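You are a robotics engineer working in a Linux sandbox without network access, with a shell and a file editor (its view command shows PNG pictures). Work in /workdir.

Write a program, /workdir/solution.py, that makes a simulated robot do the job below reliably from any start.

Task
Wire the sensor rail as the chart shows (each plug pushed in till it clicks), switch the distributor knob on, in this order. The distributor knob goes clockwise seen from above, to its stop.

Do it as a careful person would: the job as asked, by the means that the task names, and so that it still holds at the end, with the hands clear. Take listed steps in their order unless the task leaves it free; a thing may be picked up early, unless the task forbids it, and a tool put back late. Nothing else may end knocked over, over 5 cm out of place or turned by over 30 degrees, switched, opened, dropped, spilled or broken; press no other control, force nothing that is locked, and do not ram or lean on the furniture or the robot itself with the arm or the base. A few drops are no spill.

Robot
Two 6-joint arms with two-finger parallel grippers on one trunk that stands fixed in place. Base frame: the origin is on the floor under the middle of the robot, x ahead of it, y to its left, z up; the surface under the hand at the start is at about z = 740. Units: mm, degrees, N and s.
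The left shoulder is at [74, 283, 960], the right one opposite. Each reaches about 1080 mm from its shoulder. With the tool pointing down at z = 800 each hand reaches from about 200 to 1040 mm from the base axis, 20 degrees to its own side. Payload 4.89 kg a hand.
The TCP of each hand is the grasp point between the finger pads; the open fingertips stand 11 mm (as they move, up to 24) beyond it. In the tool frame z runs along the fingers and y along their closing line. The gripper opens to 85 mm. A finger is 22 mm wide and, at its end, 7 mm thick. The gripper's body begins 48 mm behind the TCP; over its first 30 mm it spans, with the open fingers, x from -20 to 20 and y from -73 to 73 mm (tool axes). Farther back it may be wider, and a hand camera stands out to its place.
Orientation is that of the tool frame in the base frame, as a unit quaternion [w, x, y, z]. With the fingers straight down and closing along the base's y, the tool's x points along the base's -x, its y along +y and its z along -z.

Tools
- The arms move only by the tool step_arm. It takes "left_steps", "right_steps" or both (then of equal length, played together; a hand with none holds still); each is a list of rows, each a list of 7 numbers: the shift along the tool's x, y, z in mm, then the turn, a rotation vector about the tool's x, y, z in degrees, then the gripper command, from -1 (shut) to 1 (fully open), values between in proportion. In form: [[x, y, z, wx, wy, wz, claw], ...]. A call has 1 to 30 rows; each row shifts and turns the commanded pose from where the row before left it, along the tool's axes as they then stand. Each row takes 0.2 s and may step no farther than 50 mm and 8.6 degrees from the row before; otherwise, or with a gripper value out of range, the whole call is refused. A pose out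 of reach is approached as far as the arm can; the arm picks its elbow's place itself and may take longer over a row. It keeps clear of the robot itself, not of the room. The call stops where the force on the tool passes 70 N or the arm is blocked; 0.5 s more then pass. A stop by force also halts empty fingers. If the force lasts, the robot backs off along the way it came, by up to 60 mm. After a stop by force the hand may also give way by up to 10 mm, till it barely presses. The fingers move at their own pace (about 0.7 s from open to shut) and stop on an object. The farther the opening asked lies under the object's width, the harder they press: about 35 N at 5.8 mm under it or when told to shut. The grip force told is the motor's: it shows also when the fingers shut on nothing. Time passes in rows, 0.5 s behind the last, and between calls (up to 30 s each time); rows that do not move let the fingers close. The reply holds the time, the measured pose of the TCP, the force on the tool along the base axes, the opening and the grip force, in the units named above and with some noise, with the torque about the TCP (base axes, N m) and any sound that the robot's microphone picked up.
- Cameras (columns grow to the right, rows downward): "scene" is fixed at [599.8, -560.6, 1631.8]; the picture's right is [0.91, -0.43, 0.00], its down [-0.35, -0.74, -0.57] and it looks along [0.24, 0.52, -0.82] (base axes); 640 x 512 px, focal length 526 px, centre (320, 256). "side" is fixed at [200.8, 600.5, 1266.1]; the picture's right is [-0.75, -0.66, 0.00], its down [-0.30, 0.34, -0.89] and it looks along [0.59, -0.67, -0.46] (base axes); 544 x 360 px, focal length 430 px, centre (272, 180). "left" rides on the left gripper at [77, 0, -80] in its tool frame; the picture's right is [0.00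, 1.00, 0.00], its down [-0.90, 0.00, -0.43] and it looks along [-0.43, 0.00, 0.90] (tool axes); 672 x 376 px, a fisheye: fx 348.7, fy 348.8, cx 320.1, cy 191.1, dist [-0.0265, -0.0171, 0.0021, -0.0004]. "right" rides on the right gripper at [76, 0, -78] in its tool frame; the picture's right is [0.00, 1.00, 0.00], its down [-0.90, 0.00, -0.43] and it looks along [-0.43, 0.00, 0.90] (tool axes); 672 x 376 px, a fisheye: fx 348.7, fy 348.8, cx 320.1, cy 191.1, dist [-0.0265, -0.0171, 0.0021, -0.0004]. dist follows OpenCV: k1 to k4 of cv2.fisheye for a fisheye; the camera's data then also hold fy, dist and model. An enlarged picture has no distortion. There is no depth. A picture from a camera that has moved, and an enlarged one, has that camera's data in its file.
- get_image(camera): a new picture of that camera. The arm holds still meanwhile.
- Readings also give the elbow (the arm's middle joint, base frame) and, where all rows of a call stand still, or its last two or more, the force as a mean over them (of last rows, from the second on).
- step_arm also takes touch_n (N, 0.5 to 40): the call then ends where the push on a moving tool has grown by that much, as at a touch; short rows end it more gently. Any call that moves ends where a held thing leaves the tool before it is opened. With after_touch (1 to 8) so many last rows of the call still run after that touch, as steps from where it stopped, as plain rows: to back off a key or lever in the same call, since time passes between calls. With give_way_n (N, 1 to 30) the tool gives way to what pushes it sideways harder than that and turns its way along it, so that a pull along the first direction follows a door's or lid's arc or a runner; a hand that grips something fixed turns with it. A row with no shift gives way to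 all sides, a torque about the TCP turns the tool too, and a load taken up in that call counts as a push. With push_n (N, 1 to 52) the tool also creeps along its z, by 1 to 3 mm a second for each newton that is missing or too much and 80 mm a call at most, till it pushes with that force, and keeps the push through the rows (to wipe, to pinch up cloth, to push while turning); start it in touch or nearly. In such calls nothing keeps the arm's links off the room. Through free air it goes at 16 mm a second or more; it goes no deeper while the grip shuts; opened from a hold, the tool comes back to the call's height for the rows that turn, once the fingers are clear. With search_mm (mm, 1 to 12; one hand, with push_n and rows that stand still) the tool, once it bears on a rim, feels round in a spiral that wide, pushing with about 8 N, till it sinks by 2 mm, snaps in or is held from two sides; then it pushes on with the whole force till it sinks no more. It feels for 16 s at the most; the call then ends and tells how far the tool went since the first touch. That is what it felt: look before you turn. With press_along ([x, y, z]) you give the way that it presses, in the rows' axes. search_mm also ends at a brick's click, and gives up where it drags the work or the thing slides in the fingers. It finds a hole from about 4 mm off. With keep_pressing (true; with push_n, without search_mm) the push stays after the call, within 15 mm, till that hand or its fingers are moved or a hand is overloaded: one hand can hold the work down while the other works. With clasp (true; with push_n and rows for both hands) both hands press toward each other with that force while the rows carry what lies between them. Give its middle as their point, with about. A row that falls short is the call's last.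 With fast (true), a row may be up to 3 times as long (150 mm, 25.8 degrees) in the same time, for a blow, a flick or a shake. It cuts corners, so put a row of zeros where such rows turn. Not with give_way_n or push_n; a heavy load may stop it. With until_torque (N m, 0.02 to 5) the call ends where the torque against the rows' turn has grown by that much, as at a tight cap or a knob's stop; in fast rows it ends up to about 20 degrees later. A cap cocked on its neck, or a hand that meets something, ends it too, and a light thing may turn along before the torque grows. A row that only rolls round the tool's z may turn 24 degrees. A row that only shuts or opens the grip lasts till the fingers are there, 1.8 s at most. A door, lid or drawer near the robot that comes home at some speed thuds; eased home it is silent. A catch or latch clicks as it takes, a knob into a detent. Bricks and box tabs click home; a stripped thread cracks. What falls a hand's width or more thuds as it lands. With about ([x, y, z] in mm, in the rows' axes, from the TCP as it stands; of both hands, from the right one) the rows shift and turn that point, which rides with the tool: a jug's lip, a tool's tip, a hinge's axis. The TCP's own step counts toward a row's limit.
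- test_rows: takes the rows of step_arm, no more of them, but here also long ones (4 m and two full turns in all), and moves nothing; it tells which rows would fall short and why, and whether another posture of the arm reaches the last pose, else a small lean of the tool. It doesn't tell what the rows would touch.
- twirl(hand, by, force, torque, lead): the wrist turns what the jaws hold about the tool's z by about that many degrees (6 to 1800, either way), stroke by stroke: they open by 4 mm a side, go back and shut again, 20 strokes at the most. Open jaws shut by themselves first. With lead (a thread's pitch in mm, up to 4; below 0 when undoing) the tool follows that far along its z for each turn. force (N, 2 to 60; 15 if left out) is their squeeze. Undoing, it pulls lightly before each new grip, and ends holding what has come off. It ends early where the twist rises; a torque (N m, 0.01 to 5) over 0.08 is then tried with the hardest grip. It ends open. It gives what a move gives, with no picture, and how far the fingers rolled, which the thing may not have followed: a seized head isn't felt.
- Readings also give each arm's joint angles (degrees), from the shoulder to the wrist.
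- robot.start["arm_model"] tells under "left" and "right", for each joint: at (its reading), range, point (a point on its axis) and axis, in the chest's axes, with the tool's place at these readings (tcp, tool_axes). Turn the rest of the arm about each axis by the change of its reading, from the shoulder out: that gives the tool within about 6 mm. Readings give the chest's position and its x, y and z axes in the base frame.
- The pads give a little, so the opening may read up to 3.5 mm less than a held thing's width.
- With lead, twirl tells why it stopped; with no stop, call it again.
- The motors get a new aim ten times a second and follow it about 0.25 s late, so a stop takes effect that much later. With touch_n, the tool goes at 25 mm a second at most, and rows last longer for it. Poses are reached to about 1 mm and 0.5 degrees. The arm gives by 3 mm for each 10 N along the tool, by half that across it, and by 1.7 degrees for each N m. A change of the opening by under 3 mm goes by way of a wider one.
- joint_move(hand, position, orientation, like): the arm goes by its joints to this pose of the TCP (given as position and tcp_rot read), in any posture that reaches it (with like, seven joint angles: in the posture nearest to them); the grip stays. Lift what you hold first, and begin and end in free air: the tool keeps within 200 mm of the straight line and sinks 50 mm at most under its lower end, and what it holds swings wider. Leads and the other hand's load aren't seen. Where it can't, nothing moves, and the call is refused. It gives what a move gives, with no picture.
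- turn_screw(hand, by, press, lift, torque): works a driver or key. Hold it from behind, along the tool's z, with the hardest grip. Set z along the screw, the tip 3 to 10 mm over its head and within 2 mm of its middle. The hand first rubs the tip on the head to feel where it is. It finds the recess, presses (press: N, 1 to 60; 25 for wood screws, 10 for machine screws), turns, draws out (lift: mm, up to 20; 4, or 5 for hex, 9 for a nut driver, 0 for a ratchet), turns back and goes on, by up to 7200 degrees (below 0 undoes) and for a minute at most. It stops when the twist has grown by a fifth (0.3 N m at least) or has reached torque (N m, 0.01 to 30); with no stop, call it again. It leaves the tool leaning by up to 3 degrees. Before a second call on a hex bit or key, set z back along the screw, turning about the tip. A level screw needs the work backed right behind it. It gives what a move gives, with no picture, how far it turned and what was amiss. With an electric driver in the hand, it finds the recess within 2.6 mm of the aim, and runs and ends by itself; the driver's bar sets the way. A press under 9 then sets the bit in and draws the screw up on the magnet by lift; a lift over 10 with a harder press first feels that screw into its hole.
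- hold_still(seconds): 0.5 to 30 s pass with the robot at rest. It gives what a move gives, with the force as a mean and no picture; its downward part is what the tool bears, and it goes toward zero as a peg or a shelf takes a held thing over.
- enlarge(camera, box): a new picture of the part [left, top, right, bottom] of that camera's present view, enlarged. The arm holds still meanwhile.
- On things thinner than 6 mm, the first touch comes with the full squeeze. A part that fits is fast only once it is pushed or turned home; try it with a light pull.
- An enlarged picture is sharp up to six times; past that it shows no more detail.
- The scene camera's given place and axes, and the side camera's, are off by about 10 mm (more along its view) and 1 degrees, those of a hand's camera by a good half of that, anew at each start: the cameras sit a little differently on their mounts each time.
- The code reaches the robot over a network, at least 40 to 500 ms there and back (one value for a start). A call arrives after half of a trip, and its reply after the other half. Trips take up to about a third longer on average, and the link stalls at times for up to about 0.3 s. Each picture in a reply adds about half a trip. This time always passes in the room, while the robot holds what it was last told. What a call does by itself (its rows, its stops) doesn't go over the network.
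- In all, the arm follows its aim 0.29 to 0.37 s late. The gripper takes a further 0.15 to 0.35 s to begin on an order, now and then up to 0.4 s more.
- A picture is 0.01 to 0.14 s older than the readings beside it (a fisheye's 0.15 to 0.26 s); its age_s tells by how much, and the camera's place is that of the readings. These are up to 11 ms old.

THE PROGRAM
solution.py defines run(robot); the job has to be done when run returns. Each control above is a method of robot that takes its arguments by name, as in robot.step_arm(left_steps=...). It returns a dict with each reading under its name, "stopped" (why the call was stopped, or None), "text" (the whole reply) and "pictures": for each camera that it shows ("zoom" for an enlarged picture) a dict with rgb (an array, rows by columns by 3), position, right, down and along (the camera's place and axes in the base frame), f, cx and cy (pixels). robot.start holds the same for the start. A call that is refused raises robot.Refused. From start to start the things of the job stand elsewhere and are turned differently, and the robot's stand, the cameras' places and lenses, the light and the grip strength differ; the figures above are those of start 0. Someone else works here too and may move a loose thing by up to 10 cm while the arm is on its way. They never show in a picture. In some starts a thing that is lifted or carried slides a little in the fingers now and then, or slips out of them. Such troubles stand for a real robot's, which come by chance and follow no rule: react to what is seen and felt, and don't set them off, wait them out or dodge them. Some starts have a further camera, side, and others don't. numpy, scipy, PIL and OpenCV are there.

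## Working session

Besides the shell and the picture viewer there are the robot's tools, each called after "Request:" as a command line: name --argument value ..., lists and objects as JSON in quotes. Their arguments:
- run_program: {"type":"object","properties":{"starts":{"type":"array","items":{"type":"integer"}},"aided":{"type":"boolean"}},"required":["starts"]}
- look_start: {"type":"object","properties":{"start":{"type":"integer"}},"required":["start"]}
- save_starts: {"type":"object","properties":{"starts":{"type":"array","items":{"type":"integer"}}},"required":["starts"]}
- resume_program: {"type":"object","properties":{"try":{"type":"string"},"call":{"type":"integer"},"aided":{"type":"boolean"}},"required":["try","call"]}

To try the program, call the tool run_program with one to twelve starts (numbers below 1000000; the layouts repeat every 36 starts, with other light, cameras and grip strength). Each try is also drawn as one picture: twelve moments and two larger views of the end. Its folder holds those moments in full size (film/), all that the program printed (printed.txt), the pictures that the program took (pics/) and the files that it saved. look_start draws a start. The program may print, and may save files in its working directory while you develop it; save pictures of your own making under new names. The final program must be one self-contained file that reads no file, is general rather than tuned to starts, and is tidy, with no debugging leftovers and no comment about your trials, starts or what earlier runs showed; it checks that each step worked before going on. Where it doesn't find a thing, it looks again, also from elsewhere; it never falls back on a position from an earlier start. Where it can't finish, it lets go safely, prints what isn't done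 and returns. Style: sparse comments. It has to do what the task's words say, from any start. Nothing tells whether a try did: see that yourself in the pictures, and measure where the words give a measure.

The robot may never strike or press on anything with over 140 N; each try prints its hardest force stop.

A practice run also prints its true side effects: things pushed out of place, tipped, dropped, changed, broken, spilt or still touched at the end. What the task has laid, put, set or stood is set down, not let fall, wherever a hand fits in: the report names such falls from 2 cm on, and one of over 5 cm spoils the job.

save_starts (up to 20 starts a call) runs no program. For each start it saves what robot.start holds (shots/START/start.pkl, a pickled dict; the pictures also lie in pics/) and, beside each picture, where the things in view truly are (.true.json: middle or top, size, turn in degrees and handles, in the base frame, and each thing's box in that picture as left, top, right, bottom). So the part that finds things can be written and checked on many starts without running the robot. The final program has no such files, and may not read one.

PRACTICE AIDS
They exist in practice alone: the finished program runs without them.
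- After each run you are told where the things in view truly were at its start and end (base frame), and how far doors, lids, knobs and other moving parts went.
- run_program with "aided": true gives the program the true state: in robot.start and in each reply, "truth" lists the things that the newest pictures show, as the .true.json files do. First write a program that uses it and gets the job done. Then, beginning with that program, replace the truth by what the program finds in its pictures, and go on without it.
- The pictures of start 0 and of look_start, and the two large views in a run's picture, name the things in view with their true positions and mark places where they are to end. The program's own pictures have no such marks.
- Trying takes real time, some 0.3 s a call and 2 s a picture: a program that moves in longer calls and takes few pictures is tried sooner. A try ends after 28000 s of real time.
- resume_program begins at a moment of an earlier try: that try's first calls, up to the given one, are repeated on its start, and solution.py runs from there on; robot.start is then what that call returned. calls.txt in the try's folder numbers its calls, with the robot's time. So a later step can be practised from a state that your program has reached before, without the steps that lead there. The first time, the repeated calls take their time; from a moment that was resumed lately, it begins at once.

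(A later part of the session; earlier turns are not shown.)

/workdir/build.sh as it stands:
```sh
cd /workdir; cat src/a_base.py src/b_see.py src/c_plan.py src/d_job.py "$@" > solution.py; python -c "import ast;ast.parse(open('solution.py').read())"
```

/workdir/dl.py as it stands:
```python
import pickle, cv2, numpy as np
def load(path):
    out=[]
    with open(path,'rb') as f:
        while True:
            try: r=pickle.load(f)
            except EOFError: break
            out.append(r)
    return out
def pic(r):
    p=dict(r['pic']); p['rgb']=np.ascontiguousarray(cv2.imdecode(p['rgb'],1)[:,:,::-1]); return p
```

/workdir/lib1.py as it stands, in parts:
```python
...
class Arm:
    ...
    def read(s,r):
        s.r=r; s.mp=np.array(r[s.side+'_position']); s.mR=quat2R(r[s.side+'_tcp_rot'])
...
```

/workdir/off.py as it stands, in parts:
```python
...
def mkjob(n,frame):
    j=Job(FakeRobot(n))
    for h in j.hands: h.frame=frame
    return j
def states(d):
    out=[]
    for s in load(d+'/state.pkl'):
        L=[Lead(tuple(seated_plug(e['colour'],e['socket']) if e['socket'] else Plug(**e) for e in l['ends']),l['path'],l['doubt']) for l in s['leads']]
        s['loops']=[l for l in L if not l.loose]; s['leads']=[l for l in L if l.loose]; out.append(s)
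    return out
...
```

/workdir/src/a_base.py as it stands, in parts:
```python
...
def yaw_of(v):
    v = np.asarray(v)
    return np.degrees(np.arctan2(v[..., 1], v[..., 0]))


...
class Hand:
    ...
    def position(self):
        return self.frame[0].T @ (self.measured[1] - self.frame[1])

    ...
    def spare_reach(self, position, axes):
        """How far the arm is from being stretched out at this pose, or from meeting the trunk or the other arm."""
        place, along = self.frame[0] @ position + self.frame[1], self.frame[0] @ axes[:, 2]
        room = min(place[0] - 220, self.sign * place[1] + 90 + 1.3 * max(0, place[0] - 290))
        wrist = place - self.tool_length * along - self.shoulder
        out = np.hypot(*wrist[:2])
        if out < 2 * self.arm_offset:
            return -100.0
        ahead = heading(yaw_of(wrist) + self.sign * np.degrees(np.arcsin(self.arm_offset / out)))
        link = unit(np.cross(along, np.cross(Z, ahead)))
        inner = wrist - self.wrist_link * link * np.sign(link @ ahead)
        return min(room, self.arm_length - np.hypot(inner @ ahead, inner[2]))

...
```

```bash
cd /workdir; cat src/d_job.py
```

```text
@dataclass
class Hold:
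    """A plug in the fingers, or hanging from them by its cable: its tip and its direction in the tool's frame."""
    tip: np.ndarray
    way: np.ndarray
    least_opening: float

    def pose(self, tip, yaw=0.0):
        """The tool's pose that holds the plug level, with its tip at a point."""
        axes = tool_axes(yaw, np.degrees(np.arctan2(self.way[2], -self.way[0])))
        return tip - axes @ self.tip, axes


class Job:
    def __init__(self, robot):
        self.robot = robot
        self.hands = [Hand(robot, "left"), Hand(robot, "right")]
        self.hand = self.hands[1]
        self.seated = {}
        self.leads = []
        self.loops = []
        self.refused = []
        self.wire = None
        self.moves = 0
        self.pops = 0

    def use(self, hand):
        for other in self.hands:
            if other is not hand:
                other.park()
        self.hand = hand
        return hand

    def prepare(self):
        frame = find_rail(self.use(self.hands[1]))
        for hand in self.hands[::-1]:
            hand.frame = frame
            calibrate(self.use(hand))
            frame = hand.frame

    @property
    def open_wires(self):
        return [wire for wire in CHART if not all(name in self.seated for name in wire[:2])]

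    def hands_near(self, point):
        """Both hands, the handier one for this place first."""
        side = (self.hand.frame[0] @ point + self.hand.frame[1])[1]
        return sorted(self.hands, key=lambda hand: -hand.sign * side - 200 * (hand is self.hand))

    def view_from(self, eye):
        hand = self.use(self.hands_near(eye)[0])
        poses = (hand.camera_pose(eye - lower * Z, tool_axes(0, -2)) for lower in range(0, 300, 20))
        pose = next(p for p in poses if hand.spare_reach(*p) > 10)
        hand.go(hand.rise(150) + [pose], opening=18, step=48, settle=1)
        bands = [np.array(band) + eye[1] for band in ((-620, -410, -200), (200, 410, 620), (-210, 0, 210))]
        views = [hand.look(lattice(np.zeros(3), X, Y, [-400, 40], band)) for band in bands if abs(band[1]) < 600]
        return TopView(views, (-420, 110), (-620, 620))

    def survey(self):
        """Find the leads that still have a loose plug, from as many viewpoints as it takes. Returns the last view."""
        found, wires = [], self.open_wires
        for n, eye in enumerate(((-280, 0, 560), (-160, 380, 520), (-160, -380, 520), (-340, 0, 480))):
            top = self.view_from(np.array(eye, float))
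            if not wires:
                break
            for plug in self.seated.values():
                top.hide(plug)
            if n == 0:
                self.loops = [finished(wire) for wire in CHART if wire not in wires]
                self.loops = [replace(loop, path=trace(top, loop.ends[0], loop.ends).get(loop.ends[1], (0, loop.path))[1])
                              for loop in self.loops]
            for colour in sorted({wire[2] for wire in wires}):
                mine = [wire for wire in wires if wire[2] == colour]
                seated = [self.seated[name] for wire in mine for name in wire[:2] if name in self.seated]
                if sum(lead.colour == colour for lead in found) < len(mine):
                    leads = find_leads(top, colour, len(mine), seated, self.leads)
                    found += [lead for lead in leads if not any(known.has(p) for known in found for p in lead.ends)]
            if len(found) >= len(wires):
                break
        self.leads = found
        return top

    def has_room(self, pose):
        """Whether the gripper keeps off the rail and the seated plugs."""
        if pose[0][0] < -120:
            return True
        gaps = [gripper_gap(pose, plug.points) - PLUG_R for plug in self.seated.values()]
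        return min(gaps + [gripper_gap(pose, rail_points())]) > 3

    def hand_that_reaches(self, poses):
        return next((hand for hand in self.hands_near((poses[0][0] + poses[-1][0]) / 2) if hand.reaches(poses)), None)

    def choose_hand(self, point, yaw, goal, goal_yaw=0.0, pitches=(15, 20, 25, 10)):
        """A hand and a pitch with which the fingers can grasp at one point and go to another, or None."""
        for pitch in pitches:
            ends = grasp_pose(point, yaw, pitch), grasp_pose(goal, goal_yaw, pitch)
            if abs(yaw) < 135 and self.has_room(ends[0]):
                hand = self.hand_that_reaches([(place + rise * Z, axes) for place, axes in ends for rise in (0, 90)])
                if hand:
                    return hand, pitch
        return None

    def hand_for(self, plug, socket):
        if any(np.linalg.norm(plug.position - place) < 6 for place in self.refused):
            return None
        return self.choose_hand(plug.along(BODY_MIDDLE), plug.yaw, seated_plug(plug.colour, socket).along(BODY_MIDDLE))

    def cables_besides(self, lead, index):
        """All cables, but for the stretch of this lead around one place along its path."""
        rest = lead.path[np.abs(np.arange(len(lead.path)) - index) > 14]
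        return [replace(other, path=rest) if other is lead else other for other in self.leads + self.loops]

    def crowded(self, pose, lead, index, opening, own_plug=None):
        leads = self.cables_besides(lead, index)
        plugs = [end for other in leads for end in other.ends if end is not own_plug]
        return crowding(pose, plugs, [other.path for other in leads], opening)

    def cable_grips(self, lead, indices):
        """Where the fingers have room on a lead's cable, as (crowding, index, point, yaw toward the left plug)."""
        for i in indices:
            point, yaw = lead.path[i] * [1, 1, 0] + CABLE_R * Z, float(yaw_of(lead.path[i - 3] - lead.path[i + 3]))
            crowd = self.crowded(grasp_pose(point, yaw), lead, i, CABLE_OPENING)
            if crowd < 0.9 and all(np.linalg.norm(point - place) > 14 for place in self.refused):
                yield crowd + max(0, TABLE_EDGE - 15 - point[0]) / 150, i, point, yaw

    def hover(self, hand, point, yaw, pitch, aside=0.0):
        """A close picture of a point along the line on which the fingers would approach it, or from beside that."""
        eye = point - 215 * tool_axes(yaw, pitch)[:, 2] + aside * heading(np.array(yaw + 90))
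        poses = (hand.camera_pose(eye, tool_axes(yaw, lean)) for lean in range(int(pitch) - 8, int(pitch) + 8, 2))
        pose = next((p for p in poses if hand.spare_reach(*p) > 8), None)
        if pose is None:
            raise Trouble("the place is out of the camera's reach")
        self.use(hand).go(hand.rise(135) + [pose], opening=OPENING, step=48, settle=2)
        return close_view(hand.look(lattice(point, X, Y, [-48, 48], [-48, 48])), point)

    def check_clear(self, top, cables, point, yaw, inner, outer):
        """Shadows can pass for a black cable, so black counts only where one is known to be near."""
        near = any(distance_to(point[:2], lead.path[:, :2]) < 32 for lead in cables if lead.colour == "black")
        if clutter_beside(top, ["yellow"] + ["black"] * near, point, yaw, inner, outer) > 18:
            raise Trouble("a cable lies in the fingers' way")

    def close_on(self, hand, point, yaw, pitch, opening, widths):
        """Come down along the fingers, and shut them on a thing whose width is to be within widths."""
        position, axes = grasp_pose(point, yaw, pitch)
        back = -axes[:, 2]
        hand.go([(position + 100 * back, axes), (position + 62 * back, axes)], opening=opening)
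        hand.trim(lambda: position + 62 * back - hand.position, 1.2, 2)
        stopped = hand.shift(-56 * back, step=5, touch_n=10)
        if not stopped:
            hand.shift(position - (3 if point[2] < PLUG_R + 2 else 0) * back - hand.position, step=1, touch_n=4)
        if hand.position[2] > position[2] + 3.2:
            raise Trouble("the fingers met something on their way down")
        hand.grip(0)
        if not widths[0] < hand.opening < widths[1]:
            raise Trouble(f"the fingers closed to {hand.opening:.1f} mm")

    def take_plug(self, hand, lead, guess, pitch):
        self.refused.append(guess.position)
        point = guess.along(BODY_MIDDLE)
        top = self.hover(hand, point, guess.yaw, pitch)
        seen = find_again(top, guess)
        if seen is None:
            raise Trouble("the plug is not where it was")
        cables = self.cables_besides(lead, lead.index_of(guess))
        self.check_clear(top, cables, seen.along(BODY_MIDDLE), seen.yaw, 9.5, OPENING / 2 + 8)
        toward = np.sign((hand.frame[0].T @ (hand.shoulder - hand.frame[1]) - point) @ heading(np.array(guess.yaw + 90)))
        plug = fit_plug([top, self.hover(hand, point, guess.yaw, pitch, 85 * toward)], seen)
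        print("  fit", plug.position.round(1), round(plug.yaw), round(plug.dip), round(plug.score, 2))
        if plug.score < 0.3 or plug.position[2] > 40:
            raise Trouble("the plug's outline could not be made out")
        self.close_on(hand, plug.along(BODY_MIDDLE), plug.yaw, np.clip(pitch - plug.dip, 5, 30), OPENING, PLUG_WIDTHS)
        self.refused = []
        tip, way = hand.axes.T @ (plug.along(TIP) - hand.position), hand.axes.T @ plug.axes[:, 0]
        return Hold(tip * [1, 0, 1], unit(way * [1, 0, 1]), PLUG_WIDTHS[0] - 0.5)

    def take_cable(self, hand, lead, index, point, yaw):
        self.refused.append(point)
        top = self.hover(hand, point, yaw, 0)
        seen = find_cable(top, lead.colour, point, yaw)
        if seen is None:
            raise Trouble("the cable is not where it was")
        self.check_clear(top, self.cables_besides(lead, index), *seen, 6.5, CABLE_OPENING / 2 + 8)
        self.close_on(hand, *seen, 0, CABLE_OPENING, CABLE_WIDTHS)
        self.refused = []

    def haul(self, hand, poses, least_opening, **how):
        """Move with a lead in the fingers."""
        stopped = hand.follow(poses, step=20, **how)
        if hand.opening < least_opening:
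            raise Trouble("the lead slipped out of the fingers")
        if stopped or np.linalg.norm(hand.position - poses[-1][0]) > 8:
            raise Trouble("the lead could not be carried to its place")

    def carry(self, hand, hold, tip, yaw=0.0, height=80.0):
        """Over everything else to a place above the tip's goal, slowly enough to feel a cable going taut."""
        above, axes = hold.pose(tip * [1, 1, 0] + height * Z, yaw)
        lifted = hand.target + hand.axes[:, 2] * min(above[2] - hand.target[2], height) / hand.axes[2, 2]
        self.haul(hand, [(lifted, None), (above, axes)], hold.least_opening, touch_n=7)

    def push_in(self, hand, hold, socket):
        """Returns whether the plug clicked in."""
        mouth = socket_point(socket)
        self.carry(hand, hold, mouth - 14 * X)
        if hand.follow([hold.pose(mouth - 14 * X)], step=5, touch_n=8) or hand.opening < hold.least_opening:
            return False
        self.inspect(hand, hold)
        hand.trim(lambda: (mouth - hand.point(hold.tip)) * [0, 1, 1], 0.7)
        mark = len(hand.heard)
        hand.shift(8 * X, step=4, touch_n=8) or hand.shift(24 * X, step=1, touch_n=17)
        print("  insert", socket, (hand.point(hold.tip) - mouth).round(1), hand.heard[mark:])
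        if "snap" not in hand.heard[mark:] and hand.opening > hold.least_opening:
            hand.follow([], settle=3, push_n=20, search_mm=6, press_along=list(hand.axes.T @ X))
            hand.aim = hand.measured
            print("  search", socket, (hand.point(hold.tip) - mouth).round(1), hand.heard[mark:], hand.reply["stopped"])
        if "snap" in hand.heard[mark:]:
            return True
        hand.shift((mouth - 16 * X - hand.point(hold.tip)) * X, step=4)
        return False

    def inspect(self, hand, hold):
        hand.look([hand.point(hold.tip + u * hold.way + v * Y) for u in (-62, 8) for v in (-20, 20)])

    def let_go(self, hand):
        """Open just enough, as a neighbouring plug may be close, and draw back along the fingers."""
        hand.move(hand.position, opening=max(18.0, hand.opening if hand.claw > -1 else 0))
        hand.follow([(hand.target - 70 * hand.axes[:, 2], None)], step=15)

    def put_down(self, hand, hold, spot):
        self.carry(hand, hold, spot.along(TIP), spot.yaw)
        if not hand.follow([hold.pose(spot.along(TIP) + 8 * Z, spot.yaw)], step=5, touch_n=7):
            hand.shift(-10 * Z, step=1, touch_n=4)
        self.let_go(hand)

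    def plug_in(self, lead, plug, socket):
        print("plug", plug.colour, plug.position.round(), round(plug.yaw), "->", socket)
        choice = self.hand_for(plug, socket)
        if choice is None:
            raise Trouble("the plug cannot be grasped")
        hand, pitch = choice
        hold = self.take_plug(hand, lead, plug, pitch)
        if not self.push_in(hand, hold, socket):
            self.put_down(hand, hold, replace(plug, position=plug.position - max(0, plug.position[0] + 60) * X))
            raise Trouble(f"the plug did not click into {socket}")
        self.seated[socket] = seated_plug(plug.colour, socket)
        self.leads[self.leads.index(lead)] = replace(lead, ends=tuple(self.seated[socket] if end is plug else end for end in lead.ends))
        self.moves = 0
        self.let_go(hand)

    def lay_out(self, lead, spots):
        """Lift a lead by its bend, clear of all else, and lay it out on the best of the spots that a hand can reach."""
        middle = len(lead.path) // 2
        covered = any(depth_in(footprint(loop), lead.points) > 0 for loop in self.loops)
        plugs = np.mean([end.position for end in lead.ends], axis=0)
        grips = [(2 * crowd + abs(i - middle) / 12, i, point, yaw)
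                 for crowd, i, point, yaw in self.cable_grips(lead, range(middle - 22, middle + 23, 2))]
        for (_, i, point, yaw), (_, spot) in sorted(itertools.product(grips, spots), key=lambda pair: pair[0][0] + pair[1][0]):
            yaw = wrap(2 * yaw) / 2
            hang = HANG + 4 * abs(i - middle)
            up = arch(point, yaw, hang, (0.0 if covered else 0.6) * (plugs - point) * [1, 1, 0])
            down = laying(spot, yaw, hang)
            hand = self.hand_that_reaches([up[0], up[-1], down[0], down[-1]])
            if hand:
                break
        else:
            self.refused = []
            raise Trouble("the lead cannot be grasped")
        print("relay", lead.colour, lead.middle[:2].round(), "at", 4 * (i - middle), "->", spot.ends[0].position[0], spot.middle[1].round())
        self.moves += 1
        self.take_cable(hand, lead, i, point, yaw)
        self.haul(hand, [(place + hand.target - up[0][0], None) for place, _ in up[1:]], CABLE_WIDTHS[0], touch_n=7)
        self.haul(hand, down[:1], CABLE_WIDTHS[0], settle=3)
        self.haul(hand, down[1:-1] + [(down[-1][0] + 12 * Z, None)], CABLE_WIDTHS[0])
        hand.shift(-11 * Z, step=2, touch_n=4)
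        self.let_go(hand)

    def drag(self, lead, plug, socket):
        """Draw the loose plug of a half-wired lead by its cable to where it can be grasped for its socket."""
        fixed, end = partner_of(socket), lead.index_of(plug)
        spots = []
        for spot in (swung(plug.colour, fixed, float(yaw)) for yaw in range(-110, 111, 5) if abs(yaw) > 20):
            cost = np.linalg.norm(spot.position - plug.position) / 600 + (spot.yaw * (SOCKETS[socket] - SOCKETS[fixed]) < 0)
            cost += sum(2 * crowded_by(spot, other) for other in self.leads if other is not lead) + 3 * (not self.hand_for(spot, socket))
            spots.append((cost + sum(2 * hindrance(spot, wire) for wire in CHART if wire not in self.open_wires), spot))
        options = []
        for crowd, i, point, yaw in self.cable_grips(lead, [abs(end - n) for n in range(7, 46, 2)]):
            length = 4 * abs(i - end)
            for cost, spot in spots:
                goal = spot.along(TAIL - length)
                cost += 2 * crowd + length / 120 + max(0, TABLE_EDGE + 30 - goal[0]) / 40
                cost += crowding(grasp_pose(goal, spot.yaw), [], [loop.path for loop in self.loops], CABLE_OPENING)
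                options.append((cost, i, point, wrap(yaw + 180 * (end > 0)), length, spot))
        for _, i, point, yaw, length, spot in sorted(options, key=itemgetter(0)):
            choice = self.choose_hand(point, yaw, spot.along(TAIL - length), spot.yaw, [0])
            if choice:
                break
        else:
            self.refused = []
            raise Trouble("neither the plug nor its cable can be grasped")
        print("drag", plug.colour, plug.position.round(), round(plug.yaw), "at", length, "->", spot.position.round(), round(spot.yaw))
        hand = choice[0]
        self.moves += 1
        self.take_cable(hand, lead, i, point, yaw)
        hand.shift(hand.axes[:, 0] * np.clip(plug.along(TIP)[0] + 60, 10, 70) + 8 * Z, step=10, touch_n=5)
        self.put_down(hand, Hold(np.array([TAIL - TIP - length, 0, FINGERTIP - PLUG_R]), -X, CABLE_WIDTHS[0]), spot)

    def feel_seated(self, plugs):
        """Grip each plug where it should sit and push it home. Returns whether all were there."""
        lost = False
        for plug in plugs:
            point = plug.along(BODY_MIDDLE)
            print("feel", plug.socket)
            position, axes = grasp_pose(point, 0, 20)
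            hand = self.hand_that_reaches([(position, axes)])
            self.use(hand).go(hand.rise(150) + [(position - 100 * axes[:, 2], axes)], opening=18.5, step=48)
            try:
                self.close_on(hand, point, 0, 20, 18.5, PLUG_WIDTHS)
                hand.shift(12 * X, step=1, touch_n=17)
            except Trouble:
                if hand.claw == -1 and hand.opening < PLUG_WIDTHS[0]:
                    print(f"The plug in {plug.socket} has come out.")
                    del self.seated[plug.socket]
                    lost = True
            self.let_go(hand)
        return not lost

    def recover(self):
        """After a step that went wrong: set down what is held, and get clear."""
        hand = self.hand
        if hand.claw == -1 and hand.opening > 2 and hand.position[2] > 35:
            if hand.position[0] > -75:
                hand.shift((-75 - hand.position[0]) * X, step=10, touch_n=6)
            hand.shift((24 - hand.position[2]) * Z, step=4, touch_n=5)
        self.let_go(hand)

    def advance(self):
        """Take the next step: plug something in, or make room for that."""
        planner = Planner(self.hands, self.hand_for, 1 + max(0, self.moves - 3) / 3)
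        loose = [lead for lead in self.leads if len(lead.loose) == 2]
        begun = [lead for lead in self.leads if len(lead.loose) == 1]
        wires = [wire for wire in self.open_wires if not any(name in self.seated for name in wire[:2])]

        def plan():
            cost, steps = planner.plan(loose, wires, [self.wire] if self.moves and self.wire in wires else [])
            print("plan", round(cost, 2), [(s.wire[0], source and int(source.middle[1]), "" if s.lead is source else int(s.lead.middle[1]),
                                           [int(lead.middle[1]) for lead in aside]) for source, s, aside in steps])
            return steps

        def move(lead, steps, keep_clear=()):
            def clash(spot):
                others = sum(overlap(spot, other) for other in self.leads if other is not lead)
                others += sum(step.blocked_by(spot) for step in keep_clear)
                return 1.5 * others + 0.5 * sum(overlap(spot, finished(wire)) for wire in CHART if wire not in wires)

            self.lay_out(lead, planner.parking(lead, loose, wires, [step.wire for _, step, _ in steps], clash))

        if begun:
            lead, plug = begun[0], begun[0].loose[0]
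            socket = partner_of(next(end.socket for end in lead.ends if end.socket))
            free = self.hand_for(plug, socket) and self.crowded(usual_grasp(plug), lead, lead.index_of(plug), OPENING, plug) < 1.0
            in_way = [other for other in loose if crowded_by(plug, other) > (0.75 if free else 0.3)]
            if in_way and self.moves % 3 < 2:
                move(in_way[0], plan())
            elif free:
                self.plug_in(lead, plug, socket)
            else:
                self.drag(lead, plug, socket)
            return
        steps = plan()
        if not steps:
            raise Trouble("no lead for the open wires was found")
        source, step, aside = steps[0]
        self.wire = step.wire
        if aside:
            move(max(aside, key=step.blocked_by), steps, [step])
        elif step.lead is not source:
            move(source, steps)
        else:
            self.plug_in(source, step.first, step.socket)

    def wire_up(self):
        troubles = 0
        for _ in range(70):
            try:
                pops = sum(hand.heard.count("pop") for hand in self.hands)
                if pops > self.pops:
                    self.feel_seated(list(self.seated.values()))
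                    self.pops = pops
                top = self.survey()
                if self.open_wires:
                    self.advance()
                elif self.feel_seated([plug for plug in self.seated.values() if not still_seated(top, plug)]):
                    return
                troubles = 0
            except Trouble as trouble:
                print(f"Trying again: {trouble}.")
                self.recover()
                troubles += 1
                if troubles > 10:
                    break
        raise Trouble("the wiring could not be finished")

    def lamp_light(self, hand):
        """How bright the distributor's lamp is, against the housing around it."""
        pose = next(p for p in (hand.facing(LAMP, 230, tool_axes(0, pitch)) for pitch in range(5, 50, 5)) if hand.spare_reach(*p) > 10)
        hand.go(hand.rise(170) + [pose], opening=60, settle=2)
        view = hand.look(lattice(LAMP, X, Y, [-40, 40], [-30, 90]))
        image, _ = view.warp(lattice(LAMP, X, Y, np.arange(-10, 10.1, 0.5), np.arange(-10, 10.1, 0.5)))
        return np.median(image[16:25, 16:25, 1]) / np.median(image[..., 1])

    def switch_on(self):
        def pose(hand, lean, yaw, lift):
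            outward = yaw_of(KNOB - hand.frame[0].T @ (hand.shoulder - hand.frame[1]))
            axes = turn("ZYZ", outward, -lean, yaw - outward) @ tool_axes()
            return KNOB + (3 + lean / 6) * Z - (FINGERTIP + lift) * axes[:, 2], axes

        hand, lean = next((hand, lean) for lean in range(0, 40, 3) for hand in self.hands_near(KNOB)
                          if hand.spare_reach(*pose(hand, lean, 0, 0)) > 15)
        self.use(hand)
        for _ in range(3):
            light = self.lamp_light(hand)
            hand.go([pose(hand, lean, 45, 60), pose(hand, lean, 45, 25)], opening=34)
            hand.trim(lambda: pose(hand, lean, 45, 25)[0] - hand.position, 1.0)
            hand.follow([pose(hand, lean, 45, 0)], step=3, touch_n=6)
            hand.grip(10)
            hand.follow([pose(hand, lean, yaw, 0) for yaw in range(42, -73, -3)], until_torque=0.4)
            end = float(yaw_of(-hand.axes[:, 0]))
            print("knob", lean, end, hand.heard[-14:], hand.opening, hand.reply["stopped"])
            hand.move(hand.position, hand.axes, opening=30)
            hand.follow([(hand.target - 60 * hand.axes[:, 2], None)], step=15)
            after = self.lamp_light(hand)
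            print("lamp", light, after)
            if after > 0.9:
                return
        raise Trouble("the lamp did not come on")


def run(robot):
    job = Job(robot)
    try:
        job.prepare()
        job.wire_up()
        job.switch_on()
    except (Trouble, robot.Refused) as trouble:
        job.recover()
        missing = [f"the lead from {a} to {b}" for a, b, _ in job.open_wires] + ["switching the distributor on"]
        print(f"Giving up: {trouble}. Not done: {', '.join(missing)}.")
    for hand in job.hands:
        hand.park()
```

```bash
cd /workdir; cat src/b_see.py; cat src/dev.py; cat t11.py off.py brief.py tops.py
```

```text
def sample(image, cells):
    flat = np.reshape(cells, (-1, 2)).T
    return map_coordinates(image, flat, order=1, mode="nearest").reshape(np.shape(cells)[:-1])


def distance_to(point, points):
    return np.linalg.norm(points - point, axis=-1).min()


def rail_blocks():
    """The rail as boxes, each given by its spans in x, y and z."""
    blocks = [((1, 55), (-PLATE_END, PLATE_END), (0, PLATE_TOP)), ((0, 55), (-126, 126), (PLATE_TOP, RAIL_TOP))]
    return blocks + [((0, 55), (y - 19, y + 19), (PLATE_TOP, RAIL_TOP)) for y in SOCKETS.values() if abs(y) > 126]


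class TopView:
    """Pictures from one viewpoint, laid flat on the table: how yellow and how black each place is."""

    def __init__(self, views, xs, ys, pitch=1.0, height=4.0):
        self.view, self.pitch, self.height = views[0], pitch, height
        self.corner = np.array([xs[0], ys[0]], float)
        self.ground = lattice(height * Z, X, Y, np.arange(*xs, pitch), np.arange(*ys, pitch))
        hidden = np.zeros(self.ground.shape[:2], np.uint8)
        for spans in rail_blocks() + [((30, 400), (-PLATE_END, PLATE_END), (0, 1))]:
            outline = self.cells(list(itertools.product(*spans)))[:, ::-1]
            cv2.fillConvexPoly(hidden, cv2.convexHull(outline.round().astype(np.int32)), 1)
        hidden = cv2.dilate(hidden, disc(1.5 / pitch).astype(np.uint8))
        self.known = np.zeros(hidden.shape, np.float32)
        self.colour = {"yellow": self.known.copy(), "black": self.known.copy()}
        self.image = np.zeros(self.ground.shape, np.float32)
        for view in views:
            image, seen = view.warp(self.ground)
            seen &= hidden == 0
            light = image[seen & (self.ground[..., 0] > min(-280, xs[1] - 30))]
            if len(light) < 100:
                continue
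            image /= np.median(light[light.sum(1) >= np.median(light.sum(1))], axis=0)
            value = image.max(-1)
            tint = (image[..., 0] + image[..., 1]) / 2 - image[..., 2]
            plain = np.where(seen & (tint < 0.25 * value), 150 * value, 130).clip(0, 255).astype(np.uint8)
            small = cv2.resize(plain, None, fx=pitch / 2, fy=pitch / 2, interpolation=cv2.INTER_AREA)
            backdrop = cv2.resize(cv2.medianBlur(small, 23), value.shape[::-1]).astype(np.float32) / 150 + 0.01
            yellow = tint / (0.7 * value + 0.3 * backdrop + 0.05)
            self.colour["yellow"][seen] = np.clip((yellow - 0.15) / 0.4, 0, 1)[seen]
            self.colour["black"][seen] = np.clip((0.75 - value / backdrop) / 0.4, 0, 1)[seen]
            self.known[seen] = np.clip(backdrop / 0.25 - 1, 0, 1)[seen]
            self.image[seen] = image[seen]
        self.colour["black"] *= 1 - self.colour["yellow"]

    def cells(self, points):
        return (self.view.at_height(points, self.height)[..., :2] - self.corner) / self.pitch

    def at(self, image, points):
        return sample(image, self.cells(points))

    def hide(self, plug):
        line = self.cells(plug.along(np.array([TAIL + 3, TIP])))[:, ::-1].round().astype(np.int32)
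        for image in (self.known, *self.colour.values()):
            cv2.polylines(image, [line], False, 0, round(16 / self.pitch))


@dataclass(eq=False)
class Plug:
    colour: str
    position: np.ndarray
    yaw: float
    score: float = 1.0
    socket: str = None
    dip: float = 0.0

    @property
    def axes(self):
        return turn("ZY", self.yaw, self.dip)

    def along(self, u):
        way = heading(self.yaw) * np.cos(np.radians(self.dip)) - Z * np.sin(np.radians(self.dip))
        return self.position + np.multiply.outer(u, way)

    @cached_property
    def points(self):
        return self.along(np.arange(BODY_REAR, TIP - 5, 4))


@cache
def seated_plug(colour, socket):
    return Plug(colour, socket_point(socket) + SEATED_X * X, 0.0, socket=socket)


def still_seated(top, plug):
    """Whether the rear of a plug shows where it was pushed in."""
    shown = []
    for across in (-2, 0, 2):
        points = plug.along(np.arange(TAIL - 6, BODY_REAR, 1.5)) + across * Y
        known = top.at(top.known, points)
        shown.append(1 - (known * (1 - top.at(top.colour[plug.colour], points))).sum() / (known.sum() + 1))
    return max(shown) > 0.45


def plug_likeness(top, shade, positions, yaws):
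    """How much the colour map looks like a plug with its cable at each of these poses, up to about 1."""
    ahead, left = heading(yaws)[..., None, :], heading(yaws + 90)[..., None, :]

    def patch(us, vs):
        u, v = np.array(list(itertools.product(us, vs)), float).T[..., None]
        return top.at(shade, positions[..., None, :] + u * ahead + v * left).mean(-1)

    body = np.array([patch(us, (side * 2, side * 5)) for us in ((-16, -12, -8), (-3, 1, 5)) for side in (-1, 1)])
    flanks = np.array([patch((-16, -9, -2, 5), (side * 11,)) for side in (-1, 1)])
    shoulders = np.array([patch((-23, -27, -31), (side * 7,)) for side in (-1, 1)])
    cable = patch((-22, -26, -31, -36), (0,))
    collar, beyond = patch((11, 15), (-4, 0, 4)), patch((32, 37), (0,))
    clutter = 0.4 * flanks.min(0) + 0.3 * flanks.mean(0) + 0.4 * shoulders.min(0) + 0.1 * shoulders.mean(0)
    return 0.4 * body.min(0) + 0.35 * body.mean(0) + 0.25 * cable - clutter - 0.3 * collar - 0.1 * beyond


def find_plugs(top, colour, most, floor=0.36):
    """The plugs of one colour that lie on the table, the clearest first."""
    shade = cv2.GaussianBlur(top.colour[colour], None, 0.8 / top.pitch)
    every = slice(None, None, round(2 / top.pitch))
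    thick = (mean_over(shade * top.known, disc(5.5 / top.pitch)) > 0.4)[every, every]
    bodies = top.view.at_height(top.ground[every, every][thick], PLUG_R)
    bodies = bodies[np.argsort(-top.at(mean_over(shade, disc(6 / top.pitch)), bodies))[:2500]]
    yaws = np.arange(-180, 180, 12.0)
    middles = bodies[:, None] - BODY_MIDDLE * heading(yaws)
    scores = plug_likeness(top, shade, middles, np.broadcast_to(yaws, middles.shape[:2]))
    plugs = []
    for i in np.argsort(-scores.max(1)):
        k = scores[i].argmax()
        if scores[i, k] < floor or len(plugs) == most:
            break
        if all(distance_to(bodies[i], p.along(np.arange(TAIL - 8, TIP, 2))) > 10 for p in plugs):
            plugs.append(Plug(colour, middles[i, k], yaws[k], scores[i, k]))
    return plugs


def trace(top, plug, ends, stride=4.0, beam=250):
    """Follow the cable from a plug by a beam search. Returns {end: (cost, path)} for the ends that it reaches."""
    own = cv2.GaussianBlur(top.colour[plug.colour], None, 1.2 / top.pitch)
    other = cv2.dilate(sum(top.colour.values()) - top.colour[plug.colour], disc(1 / top.pitch).astype(np.uint8))
    miss = np.minimum(np.clip(1 - own / 0.85, 0, 1) ** 2, 1 - 0.75 * np.maximum(other, 1 - top.known))
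    ends = [end for end in ends if end is not plug and end.colour == plug.colour]
    tails, necks = (top.cells([p.along(u) for p in ends + [plug]]) * top.pitch for u in (TAIL, BODY_REAR))
    inward = yaw_of(necks - tails)
    angle = np.radians(inward[-1] + np.array([165, 172, 180, 188, 195]))
    place, bend, cost = np.tile(tails[-1], (5, 1)), np.zeros(5), np.zeros(5)
    bends = np.radians([-24, -16, -11, -7, -3, 0, 3, 7, 11, 16, 24])
    history, arrivals = [], {}
    for step in range(1, int(1.12 * CABLE_LENGTH / stride)):
        parent = np.repeat(np.arange(len(cost)), len(bends))
        new_bend = np.tile(bends, len(cost))
        angle = angle[parent] + new_bend
        place = place[parent] + stride * np.stack([np.cos(angle), np.sin(angle)], -1)
        cost = cost[parent] + 15 * (new_bend - bend[parent]) ** 2 + 2 * new_bend ** 2
        cost += 2 * sample(miss, place / top.pitch)
        order = np.argsort(cost)
        key = np.column_stack([place[order] / 2, angle[order] / 0.12]).round() @ [1e7, 1e3, 1]
        keep = order[np.sort(np.unique(key, return_index=True)[1])[:beam]]
        place, angle, cost = place[keep], angle[keep], cost[keep]
        bend = 0.6 * bend[parent[keep]] + 0.4 * new_bend[keep]
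        history.append((place, parent[keep]))
        surplus = step * stride - CABLE_LENGTH
        if surplus < -90:
            continue
        for end, tail, way_in in zip(ends, tails, inward):
            total = cost + (np.linalg.norm(place - tail, axis=1) / 3) ** 2 + (surplus / 9) ** 2
            total += (wrap(np.degrees(angle) - way_in) / 20) ** 2
            if total.min() < arrivals.get(end, (60,))[0]:
                arrivals[end] = (total.min(), step, total.argmin())
    found = {}
    for end, (total, steps, index) in arrivals.items():
        path = []
        for places, parents in history[steps - 1::-1]:
            path.append(places[index])
            index = parents[index]
        path = np.array([tails[-1]] + path[::-1]) + top.corner
        run = stride * np.arange(len(path))
        drop = [SOCKET_Z, 42, 20 if plug.socket and end.socket else CABLE_R]
        heights = [np.interp(s, [0, 30, 190], drop) if p.socket else CABLE_R + 0 * s for p, s in ((plug, run), (end, run[::-1]))]
        found[end] = (total, top.view.at_height(np.column_stack([path, np.full(len(path), top.height)]), np.maximum(*heights)))
    return found


@dataclass(eq=False)
class Lead:
    """Its ends are the left and the right plug as seen from the cable's middle; path runs from left to right."""
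    ends: tuple
    path: np.ndarray
    doubt: float = 0.0

    @property
    def colour(self):
        return self.ends[0].colour

    @property
    def loose(self):
        return [plug for plug in self.ends if plug.socket is None]

    @cached_property
    def points(self):
        return np.concatenate([self.path[::2], *(plug.points for plug in self.ends)])

    @cached_property
    def middle(self):
        return self.points.mean(0)

    def index_of(self, plug):
        return 0 if plug is self.ends[0] else len(self.path) - 1

    def has(self, plug):
        return any(end.colour == plug.colour and np.linalg.norm(end.position - plug.position) < 9 for end in self.ends)


def find_leads(top, colour, count, seated, before):
    """Up to count leads of a colour. Plugs that still lie where they lay before are taken to keep their partners."""
    plugs = seated + find_plugs(top, colour, 2 * count - len(seated) + 3)
    options = {}
    for plug in plugs:
        for end, (cost, path) in trace(top, plug, plugs).items():
            cost += sum(20 * max(0.0, 0.8 - p.score) for p in (plug, end))
            owners = [next((lead for lead in before if lead.has(p)), None) for p in (plug, end)]
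            cost += -4 if owners[0] and owners[0] is owners[1] else 3 * sum(o is not None for o in owners)
            middle = path[len(path) // 2]
            leftward = np.cross(end.position - middle, plug.position - middle)[2] > 0
            lead = Lead((plug, end), path, cost) if leftward else Lead((end, plug), path[::-1], cost)
            pair = frozenset(lead.ends)
            if lead.loose and cost < (options[pair].doubt if pair in options else MOST_DOUBT):
                options[pair] = lead
    choices = (c for n in range(count + 1) for c in itertools.combinations(options.values(), n)
               if len({end for lead in c for end in lead.ends}) == 2 * n)
    return list(min(choices, key=lambda c: sum(lead.doubt - MOST_DOUBT * (3 - len(lead.loose)) for lead in c)))


def close_view(view, point):
    return TopView([view], (point[0] - 65, point[0] + 65), (point[1] - 65, point[1] + 65), 0.25, PLUG_R)


def find_again(top, guess):
    """The plug nearest to where one was seen before, or None if none is near."""
    near = [p for p in find_plugs(top, guess.colour, 6, 0.25) if abs(wrap(p.yaw - guess.yaw)) < 40
            and np.linalg.norm(p.position - guess.position) < 22]
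    return max(near, key=lambda p: p.score - np.linalg.norm(p.position - guess.position) / 50, default=None)


def outline_contrast(top, shade, plug, blur):
    """How sharply the colour ends along the outline of a plug."""
    us = np.array([-25.0, -23, -21, -19.5, *np.linspace(-14, 6, 9)])
    radii = np.interp(us, [-26.5, -17, -16], [2.8, 4.6, 6.8])[:, None]
    way, sight = plug.axes[:, 0], unit(top.view.eye - plug.position)
    side = unit(np.cross(sight, way))
    arc = np.radians(np.arange(-50, 51, 20))[:, None]
    rim = plug.along(BODY_FRONT + 0.4) + 6.8 * (np.cos(arc) * np.cross(way, side) + np.sin(arc) * side)
    points = np.concatenate([plug.along(us) + radii * side, plug.along(us) - radii * side, rim])
    outward = np.repeat([side, -side, way], [len(us), len(us), len(arc)], axis=0)
    inner, outer = top.at(shade, np.array([points - blur * outward, points + blur * outward]))
    return (inner - outer).mean()


def fit_plug(tops, guess):
    """A plug's pose from close views. It may lie aslant or on a cable; guess is its pose as if it lay flat in the first."""
    def flat(v):
        return replace(guess, position=np.array([v[0], v[1], PLUG_R]), yaw=v[2] * 3)

    def raised(v):
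        plug = flat(v)
        ends = tops[0].view.at_height(plug.along(np.array([BODY_REAR, BODY_FRONT])), PLUG_R + 2 * v[3] + np.array([v[4], -v[4]]))
        way = unit(ends[1] - ends[0])
        return replace(plug, position=ends[1] - BODY_FRONT * way, yaw=float(yaw_of(way)), dip=-np.degrees(np.arcsin(way[2])))

    def fit(model, starts, views, blurs):
        for blur in blurs:
            shades = [cv2.GaussianBlur(top.colour[guess.colour], None, 0.7 * blur / top.pitch) for top in views]
            cost = lambda v: -np.mean([outline_contrast(top, shade, model(v), blur) for top, shade in zip(views, shades)])
            start = np.array(min(starts, key=cost))
            simplex = start + blur * np.eye(len(start) + 1, len(start), -1)
            best = minimize(cost, start, method="Nelder-Mead", options={"initial_simplex": simplex, "xatol": 0.03, "fatol": 1e-3})
            starts = [best.x]
        return best.x, -best.fun

    starts = [[*guess.along(u)[:2], guess.yaw / 3 + twist] for u in (-3.0, 0.0, 3.0) for twist in (-2, 0, 2)]
    first, _ = fit(flat, starts, tops[:1], (1.5, 0.6))
    level, level_score = fit(flat, [first], tops, (0.6,))
    starts = [[*first, lift, slant] for lift in np.arange(0, 18, 1.0) for slant in np.arange(-4, 9, 1.0)]
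    free, free_score = fit(raised, starts, tops, (1.5, 0.6))
    if level_score > 0.9 * free_score:
        return replace(flat(level), score=level_score)
    return replace(raised(free), score=free_score)


def find_cable(top, colour, point, yaw):
    """The place and direction of a cable near where it was seen before, or None."""
    shifts, yaws = np.meshgrid(np.arange(-12, 12.1, 0.5), yaw + np.arange(-21, 22, 3.0))
    middles = point + shifts[..., None] * heading(np.array(yaw + 90))
    lines = middles[..., None, :] + np.arange(-12, 13, 2)[:, None] * heading(yaws)[..., None, :]
    shade = lambda across: top.at(top.colour[colour], lines + across * heading(yaws + 90)[..., None, :]).mean(-1)
    score = (shade(-1.3) + shade(1.3) - shade(-4) - shade(4)) / 2 - np.abs(shifts) / 80
    best = np.unravel_index(score.argmax(), score.shape)
    return (middles[best], yaws[best]) if score[best] > 0.3 else None


def clutter_beside(top, colours, point, yaw, inner, outer):
    """The area of these colours where the fingers would come down on either side of a point."""
    across = np.arange(inner, outer, 0.5)
    zone = lattice(point, heading(np.array(yaw)), heading(np.array(yaw + 90)), np.arange(-13, 13, 0.5), [*across, *-across])
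    return sum((top.at(top.colour[colour], zone) > 0.75).sum() for colour in colours) / 4


import pickle, time as _time
LOG = []
def _jpg(p):
    q = dict(p); q['rgb'] = cv2.imencode('.jpg', p['rgb'][:, :, ::-1], [cv2.IMWRITE_JPEG_QUALITY, 96, cv2.IMWRITE_JPEG_SAMPLING_FACTOR, cv2.IMWRITE_JPEG_SAMPLING_FACTOR_444])[1]; return q
_look = Hand.look
def _dev_look(self, at=None):
    import sys
    v = _look(self, at)
    f = sys._getframe(1)
    while f.f_code.co_name.startswith('<'): f = f.f_back
    rec = dict(tag=f.f_code.co_name, side=self.side, pic=_jpg(v.picture), mount=self.mount.copy(), frame=self.frame, pos=self.position, axes=self.axes,
               opening=self.opening, clock=self.reply['clock'], truth=_TRUTH.get('t'))
    with open('log.pkl', 'ab') as fh: pickle.dump(rec, fh)
    return v
Hand.look = _dev_look
_TRUTH = {}
class _Spy:
    def __init__(s, r): s._r = r; s.start = r.start; s.Refused = r.Refused; s.n = 0
    def __getattr__(s, k):
        f = getattr(s._r, k)
        def g(**kw):
            r = f(**kw); s.n += 1
            if 'truth' in r and r['pictures']: _TRUTH['t'] = r['truth']
            if k == 'step_arm':
                import sys
                side = 'left' if 'left_steps' in kw else 'right'
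                fr = sys._getframe(1); names = []
                while fr and len(names) < 3:
                    if fr.f_code.co_name not in ('follow', 'move', 'shift', 'go', 'g'): names.append(fr.f_code.co_name)
                    fr = fr.f_back
                extra = [l[:110] for l in r['text'].split('\n') if not l.startswith(('left', 'right', 'chest', 'clock'))]
                with open('trace.txt', 'a') as fh: print(s.n, r['clock'], side[0], '<'.join(names[:2]), r[side + '_position'], 'F', r[side + '_ft_force'], 'o', r[side + '_opening'], r[side + '_gripper_force'], *extra, file=fh)
            return r
        return g
_run = run
def run(robot):
    _run(_Spy(robot))

_survey = Job.survey
_vf = Job.view_from
_N = [0]
def _dev_vf(self, eye):
    self._top = _vf(self, eye); self._views = getattr(self, '_views', 0) + 1
    if self._views == 1: self._top0 = self._top
    return self._top
def _dev_survey(self):
    self._views = 0; before = self.leads
    out = _survey(self)
    top = self._top0
    im = np.ascontiguousarray((top.image * 170).clip(0, 255).astype(np.uint8)[..., ::-1])
    cv2.imwrite('raw%02d.jpg' % _N[0], im[::-1, ::-1])
    for l in self.leads + self.loops:
        cv2.polylines(im, [top.cells(l.path)[:, ::-1].round().astype(np.int32)], False, (255, 0, 0), 1)
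        for p, c in zip(l.ends, ((0, 0, 255), (0, 160, 0))):
            a, b = top.cells(p.along(np.array([-18., 27])))[:, ::-1].round().astype(int)
            cv2.arrowedLine(im, tuple(map(int, a)), tuple(map(int, b)), c, 1)
    cv2.imwrite('top%02d.jpg' % _N[0], im[::-1, ::-1])
    with open('state.pkl', 'ab') as fh:
        pickle.dump(dict(n=_N[0], clock=self.hand.reply['clock'], seated=list(self.seated), views=self._views,
            leads=[dict(doubt=l.doubt, path=l.path, ends=[vars(p) for p in l.ends]) for l in self.leads + self.loops]), fh)
    print('S%d t=%.0f views %d leads %d/%d doubt' % (_N[0], self.hand.reply['clock'], self._views, len(self.leads), len(self.open_wires)), [int(l.doubt) for l in self.leads])
    _N[0] += 1
    return out
Job.view_from = _dev_vf; Job.survey = _dev_survey
# dry run of the planner with ideal outcomes
from off import *
import sys,glob
def dry(d):
    s=int(d.split('start')[1]); st=states(d)[0]
    fr=[r for r in load(d+'/log.pkl') if r['tag']=='view_from'][0]['frame']
    j=mkjob(s,fr); setstate(j,st); acts=[]
    class Done(Exception): pass
    def take_cable(hand,lead,i,point,yaw):
        f=sys._getframe(1).f_locals; spot=f['spot']
        j.leads=[Lead(tuple(replace(e) for e in spot.ends),np.concatenate([np.linspace(a,b,2,endpoint=False) for a,b in itertools.pairwise(spot.path)])[np.linspace(0,117,96).astype(int)]) if l is lead else l for l in j.leads]; j.hand=hand; raise Done
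    def plug_in(lead,plug,socket):
        pr('   WIRE',j.wire[0],'with',lead.middle[:2].round(),'first',socket)
        for n in j.wire[:2]: j.seated[n]=seated_plug(plug.colour,n)
        j.leads.remove(lead); j.loops.append(finished(j.wire)); j.moves=0
    j.take_cable=take_cable; j.plug_in=plug_in
    import builtins; pr=builtins.print; first=[True]; globals()['print']=pr
    def myprint(*a):
        if a[0]=='plan' and not first[0]: return
        first[0]=False; pr(*a)
    globals()['print']=myprint
    t=time.time(); n=0
    while j.open_wires and n<25:
        n+=1
        try: j.advance()
        except Done: pass
    pr('==',d,fr[1].round(),'relays',n-6,'time',round(time.time()-t))
for d in sys.argv[1:]: dry(d)
from dl import *; from show import *
import time
exec(''.join(open(f'/workdir/src/{n}.py').read() for n in ('a_base','b_see','c_plan','d_job')))
class FakeRobot:
    def __init__(s,n): s.start=pickle.load(open(f'/workdir/shots/{n%36}/start.pkl','rb'))
def view(r): return View(pic(r),r['mount'],r['frame'])
def mkjob(n,frame):
    j=Job(FakeRobot(n))
    for h in j.hands: h.frame=frame
    return j
def states(d):
    out=[]
    for s in load(d+'/state.pkl'):
        L=[Lead(tuple(seated_plug(e['colour'],e['socket']) if e['socket'] else Plug(**e) for e in l['ends']),l['path'],l['doubt']) for l in s['leads']]
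        s['loops']=[l for l in L if not l.loose]; s['leads']=[l for l in L if l.loose]; out.append(s)
    return out
def setstate(j,s):
    j.leads,j.loops=s['leads'],s['loops']
    j.seated={n:seated_plug(next(w[2] for w in CHART if n in w),n) for n in s['seated']}
import sys,re
out=''
for l in open(sys.argv[1]+'/printed.txt'):
    l=re.sub(r'\s+',' ',l.strip()).replace('[ ','[').replace('. 7.]',']').replace('. ',' ').replace('yellow','Y').replace('black','B')
    if l.startswith('S') and ' t=' in l: m=re.match(r'(S\d+) t=(\d+) views (\d) leads (\S+)',l); out+='\n%s %s v%s %s'%m.groups()
    elif l.startswith('fit'): out+='' if ' 7 ]' in l else ' |'+l
    elif l.startswith('insert') and 'snap' in l: out+=' OK'
    elif l.startswith('plan'): out+=' |plan '+l.split()[1]+' '+','.join(x[:2] for x in re.findall(r"\('(\w+)'",l))
    else: out+=' |'+l.replace('bring ','').replace('Trying again: ','!')
print(out)
import sys,glob
from show import *
d=sys.argv[1]; ks=[int(k) for k in sys.argv[2].split(',')] if len(sys.argv)>2 and sys.argv[2]!='all' else range(len(glob.glob(d+'/top*.jpg')))
pre=sys.argv[4] if len(sys.argv)>4 else 'top'
ims=[lab(cv2.imread(f'{d}/{pre}{k:02d}.jpg')[50:480,120:1120,::-1],k) for k in ks]
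cols=int(sys.argv[3]) if len(sys.argv)>3 else 2
sheet(ims,cols,w=min(1000,1800//cols))
```

View /workdir/start0/pics/000_scene.png

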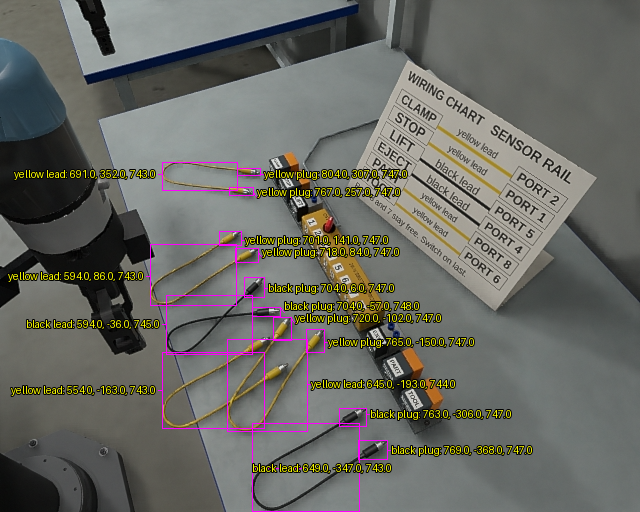

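```bash
cd /workdir; python - <<'E'
import re
p='src/a_base.py'; s=open(p).read()
s=s.replace("""        room = min(place[0] - 220, self.sign * place[1] + 90 + 1.3 * max(0, place[0] - 290))
        wrist = place - self.tool_length * along - self.shoulder
        out = np.hypot(*wrist[:2])
        if out < 2 * self.arm_offset:
""","""        aside = self.sign * place[1]
        nearest = np.interp(aside, [200, 283, 380], [230, 290, 320]) - 0.3 * np.clip(place[2] - 765, 0, 200)
        room = min(place[0] - nearest, aside + 90 + 1.3 * max(0, place[0] - 290))
        wrist = place - self.tool_length * along - self.shoulder
        out = np.hypot(*wrist[:2])
        if out < 1.3 * self.arm_offset:
""")
open(p,'w').write(s)
E
python - <<'E'
from off import *
d='runs/011_start18'; st=states(d)[0]
fr=[r for r in load(d+'/log.pkl') if r['tag']=='view_from'][0]['frame']
j=mkjob(18,fr); print(j.hand.arm_offset, j.hand.arm_length, fr[1], yaw_of(fr[0][:,0]))
for l in st['leads']:
    m=l.path[len(l.path)//2]; print(l.colour,m.round(),(fr[0]@m+fr[1]).round(),[e.position.round() for e in l.ends])
E
python t11.py runs/011_start18; python tops.py runs/011_start18 0 1
```

```text
134.13566999999998 817.0882402618597 [5.39879993e+02 2.55906972e-03 7.39355935e+02] -0.07623782517196323
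black [-228.  -63.    2.] [312. -63. 742.] [array([-56.,  23.,   7.]), array([-24., -37.,   7.])]
black [-290. -321.    2.] [ 249. -321.  742.] [array([ -96., -267.,    7.]), array([ -90., -328.,    7.])]
yellow [-311.  284.    2.] [229. 284. 742.] [array([-133.,  188.,    7.]), array([-171.,  138.,    7.])]
yellow [-293.  -54.    2.] [246. -54. 742.] [array([-102., -139.,    7.]), array([-164., -193.,    7.])]
yellow [-234.  232.    2.] [307. 233. 742.] [array([-52., 317.,   7.]), array([-32., 260.,   7.])]
yellow [-310. -101.    2.] [ 230. -101.  742.] [array([-132.,   -9.,    7.]), array([-112.,  -66.,    7.])]
plan 7.53 [('STOP', 266, '', [215]), ('CLAMP', -63, 300, []), ('LIFT', -25, '', []), ('PART', -123, '', []), ('EJECT', -306, -39, []), ('TOOL', 215, -299, [])]Traceback (most recent call last):
  File "/workdir/t11.py", line 28, in <module>
    for d in sys.argv[1:]: dry(d)
                           ~~~^^^
  File "/workdir/t11.py", line 25, in dry
    try: j.advance()
         ~~~~~~~~~^^
  File "<string>", line 1300, in advance
  File "<string>", line 1280, in move
  File "<string>", line 1192, in lay_out
off.Trouble: the lead cannot be grasped
```

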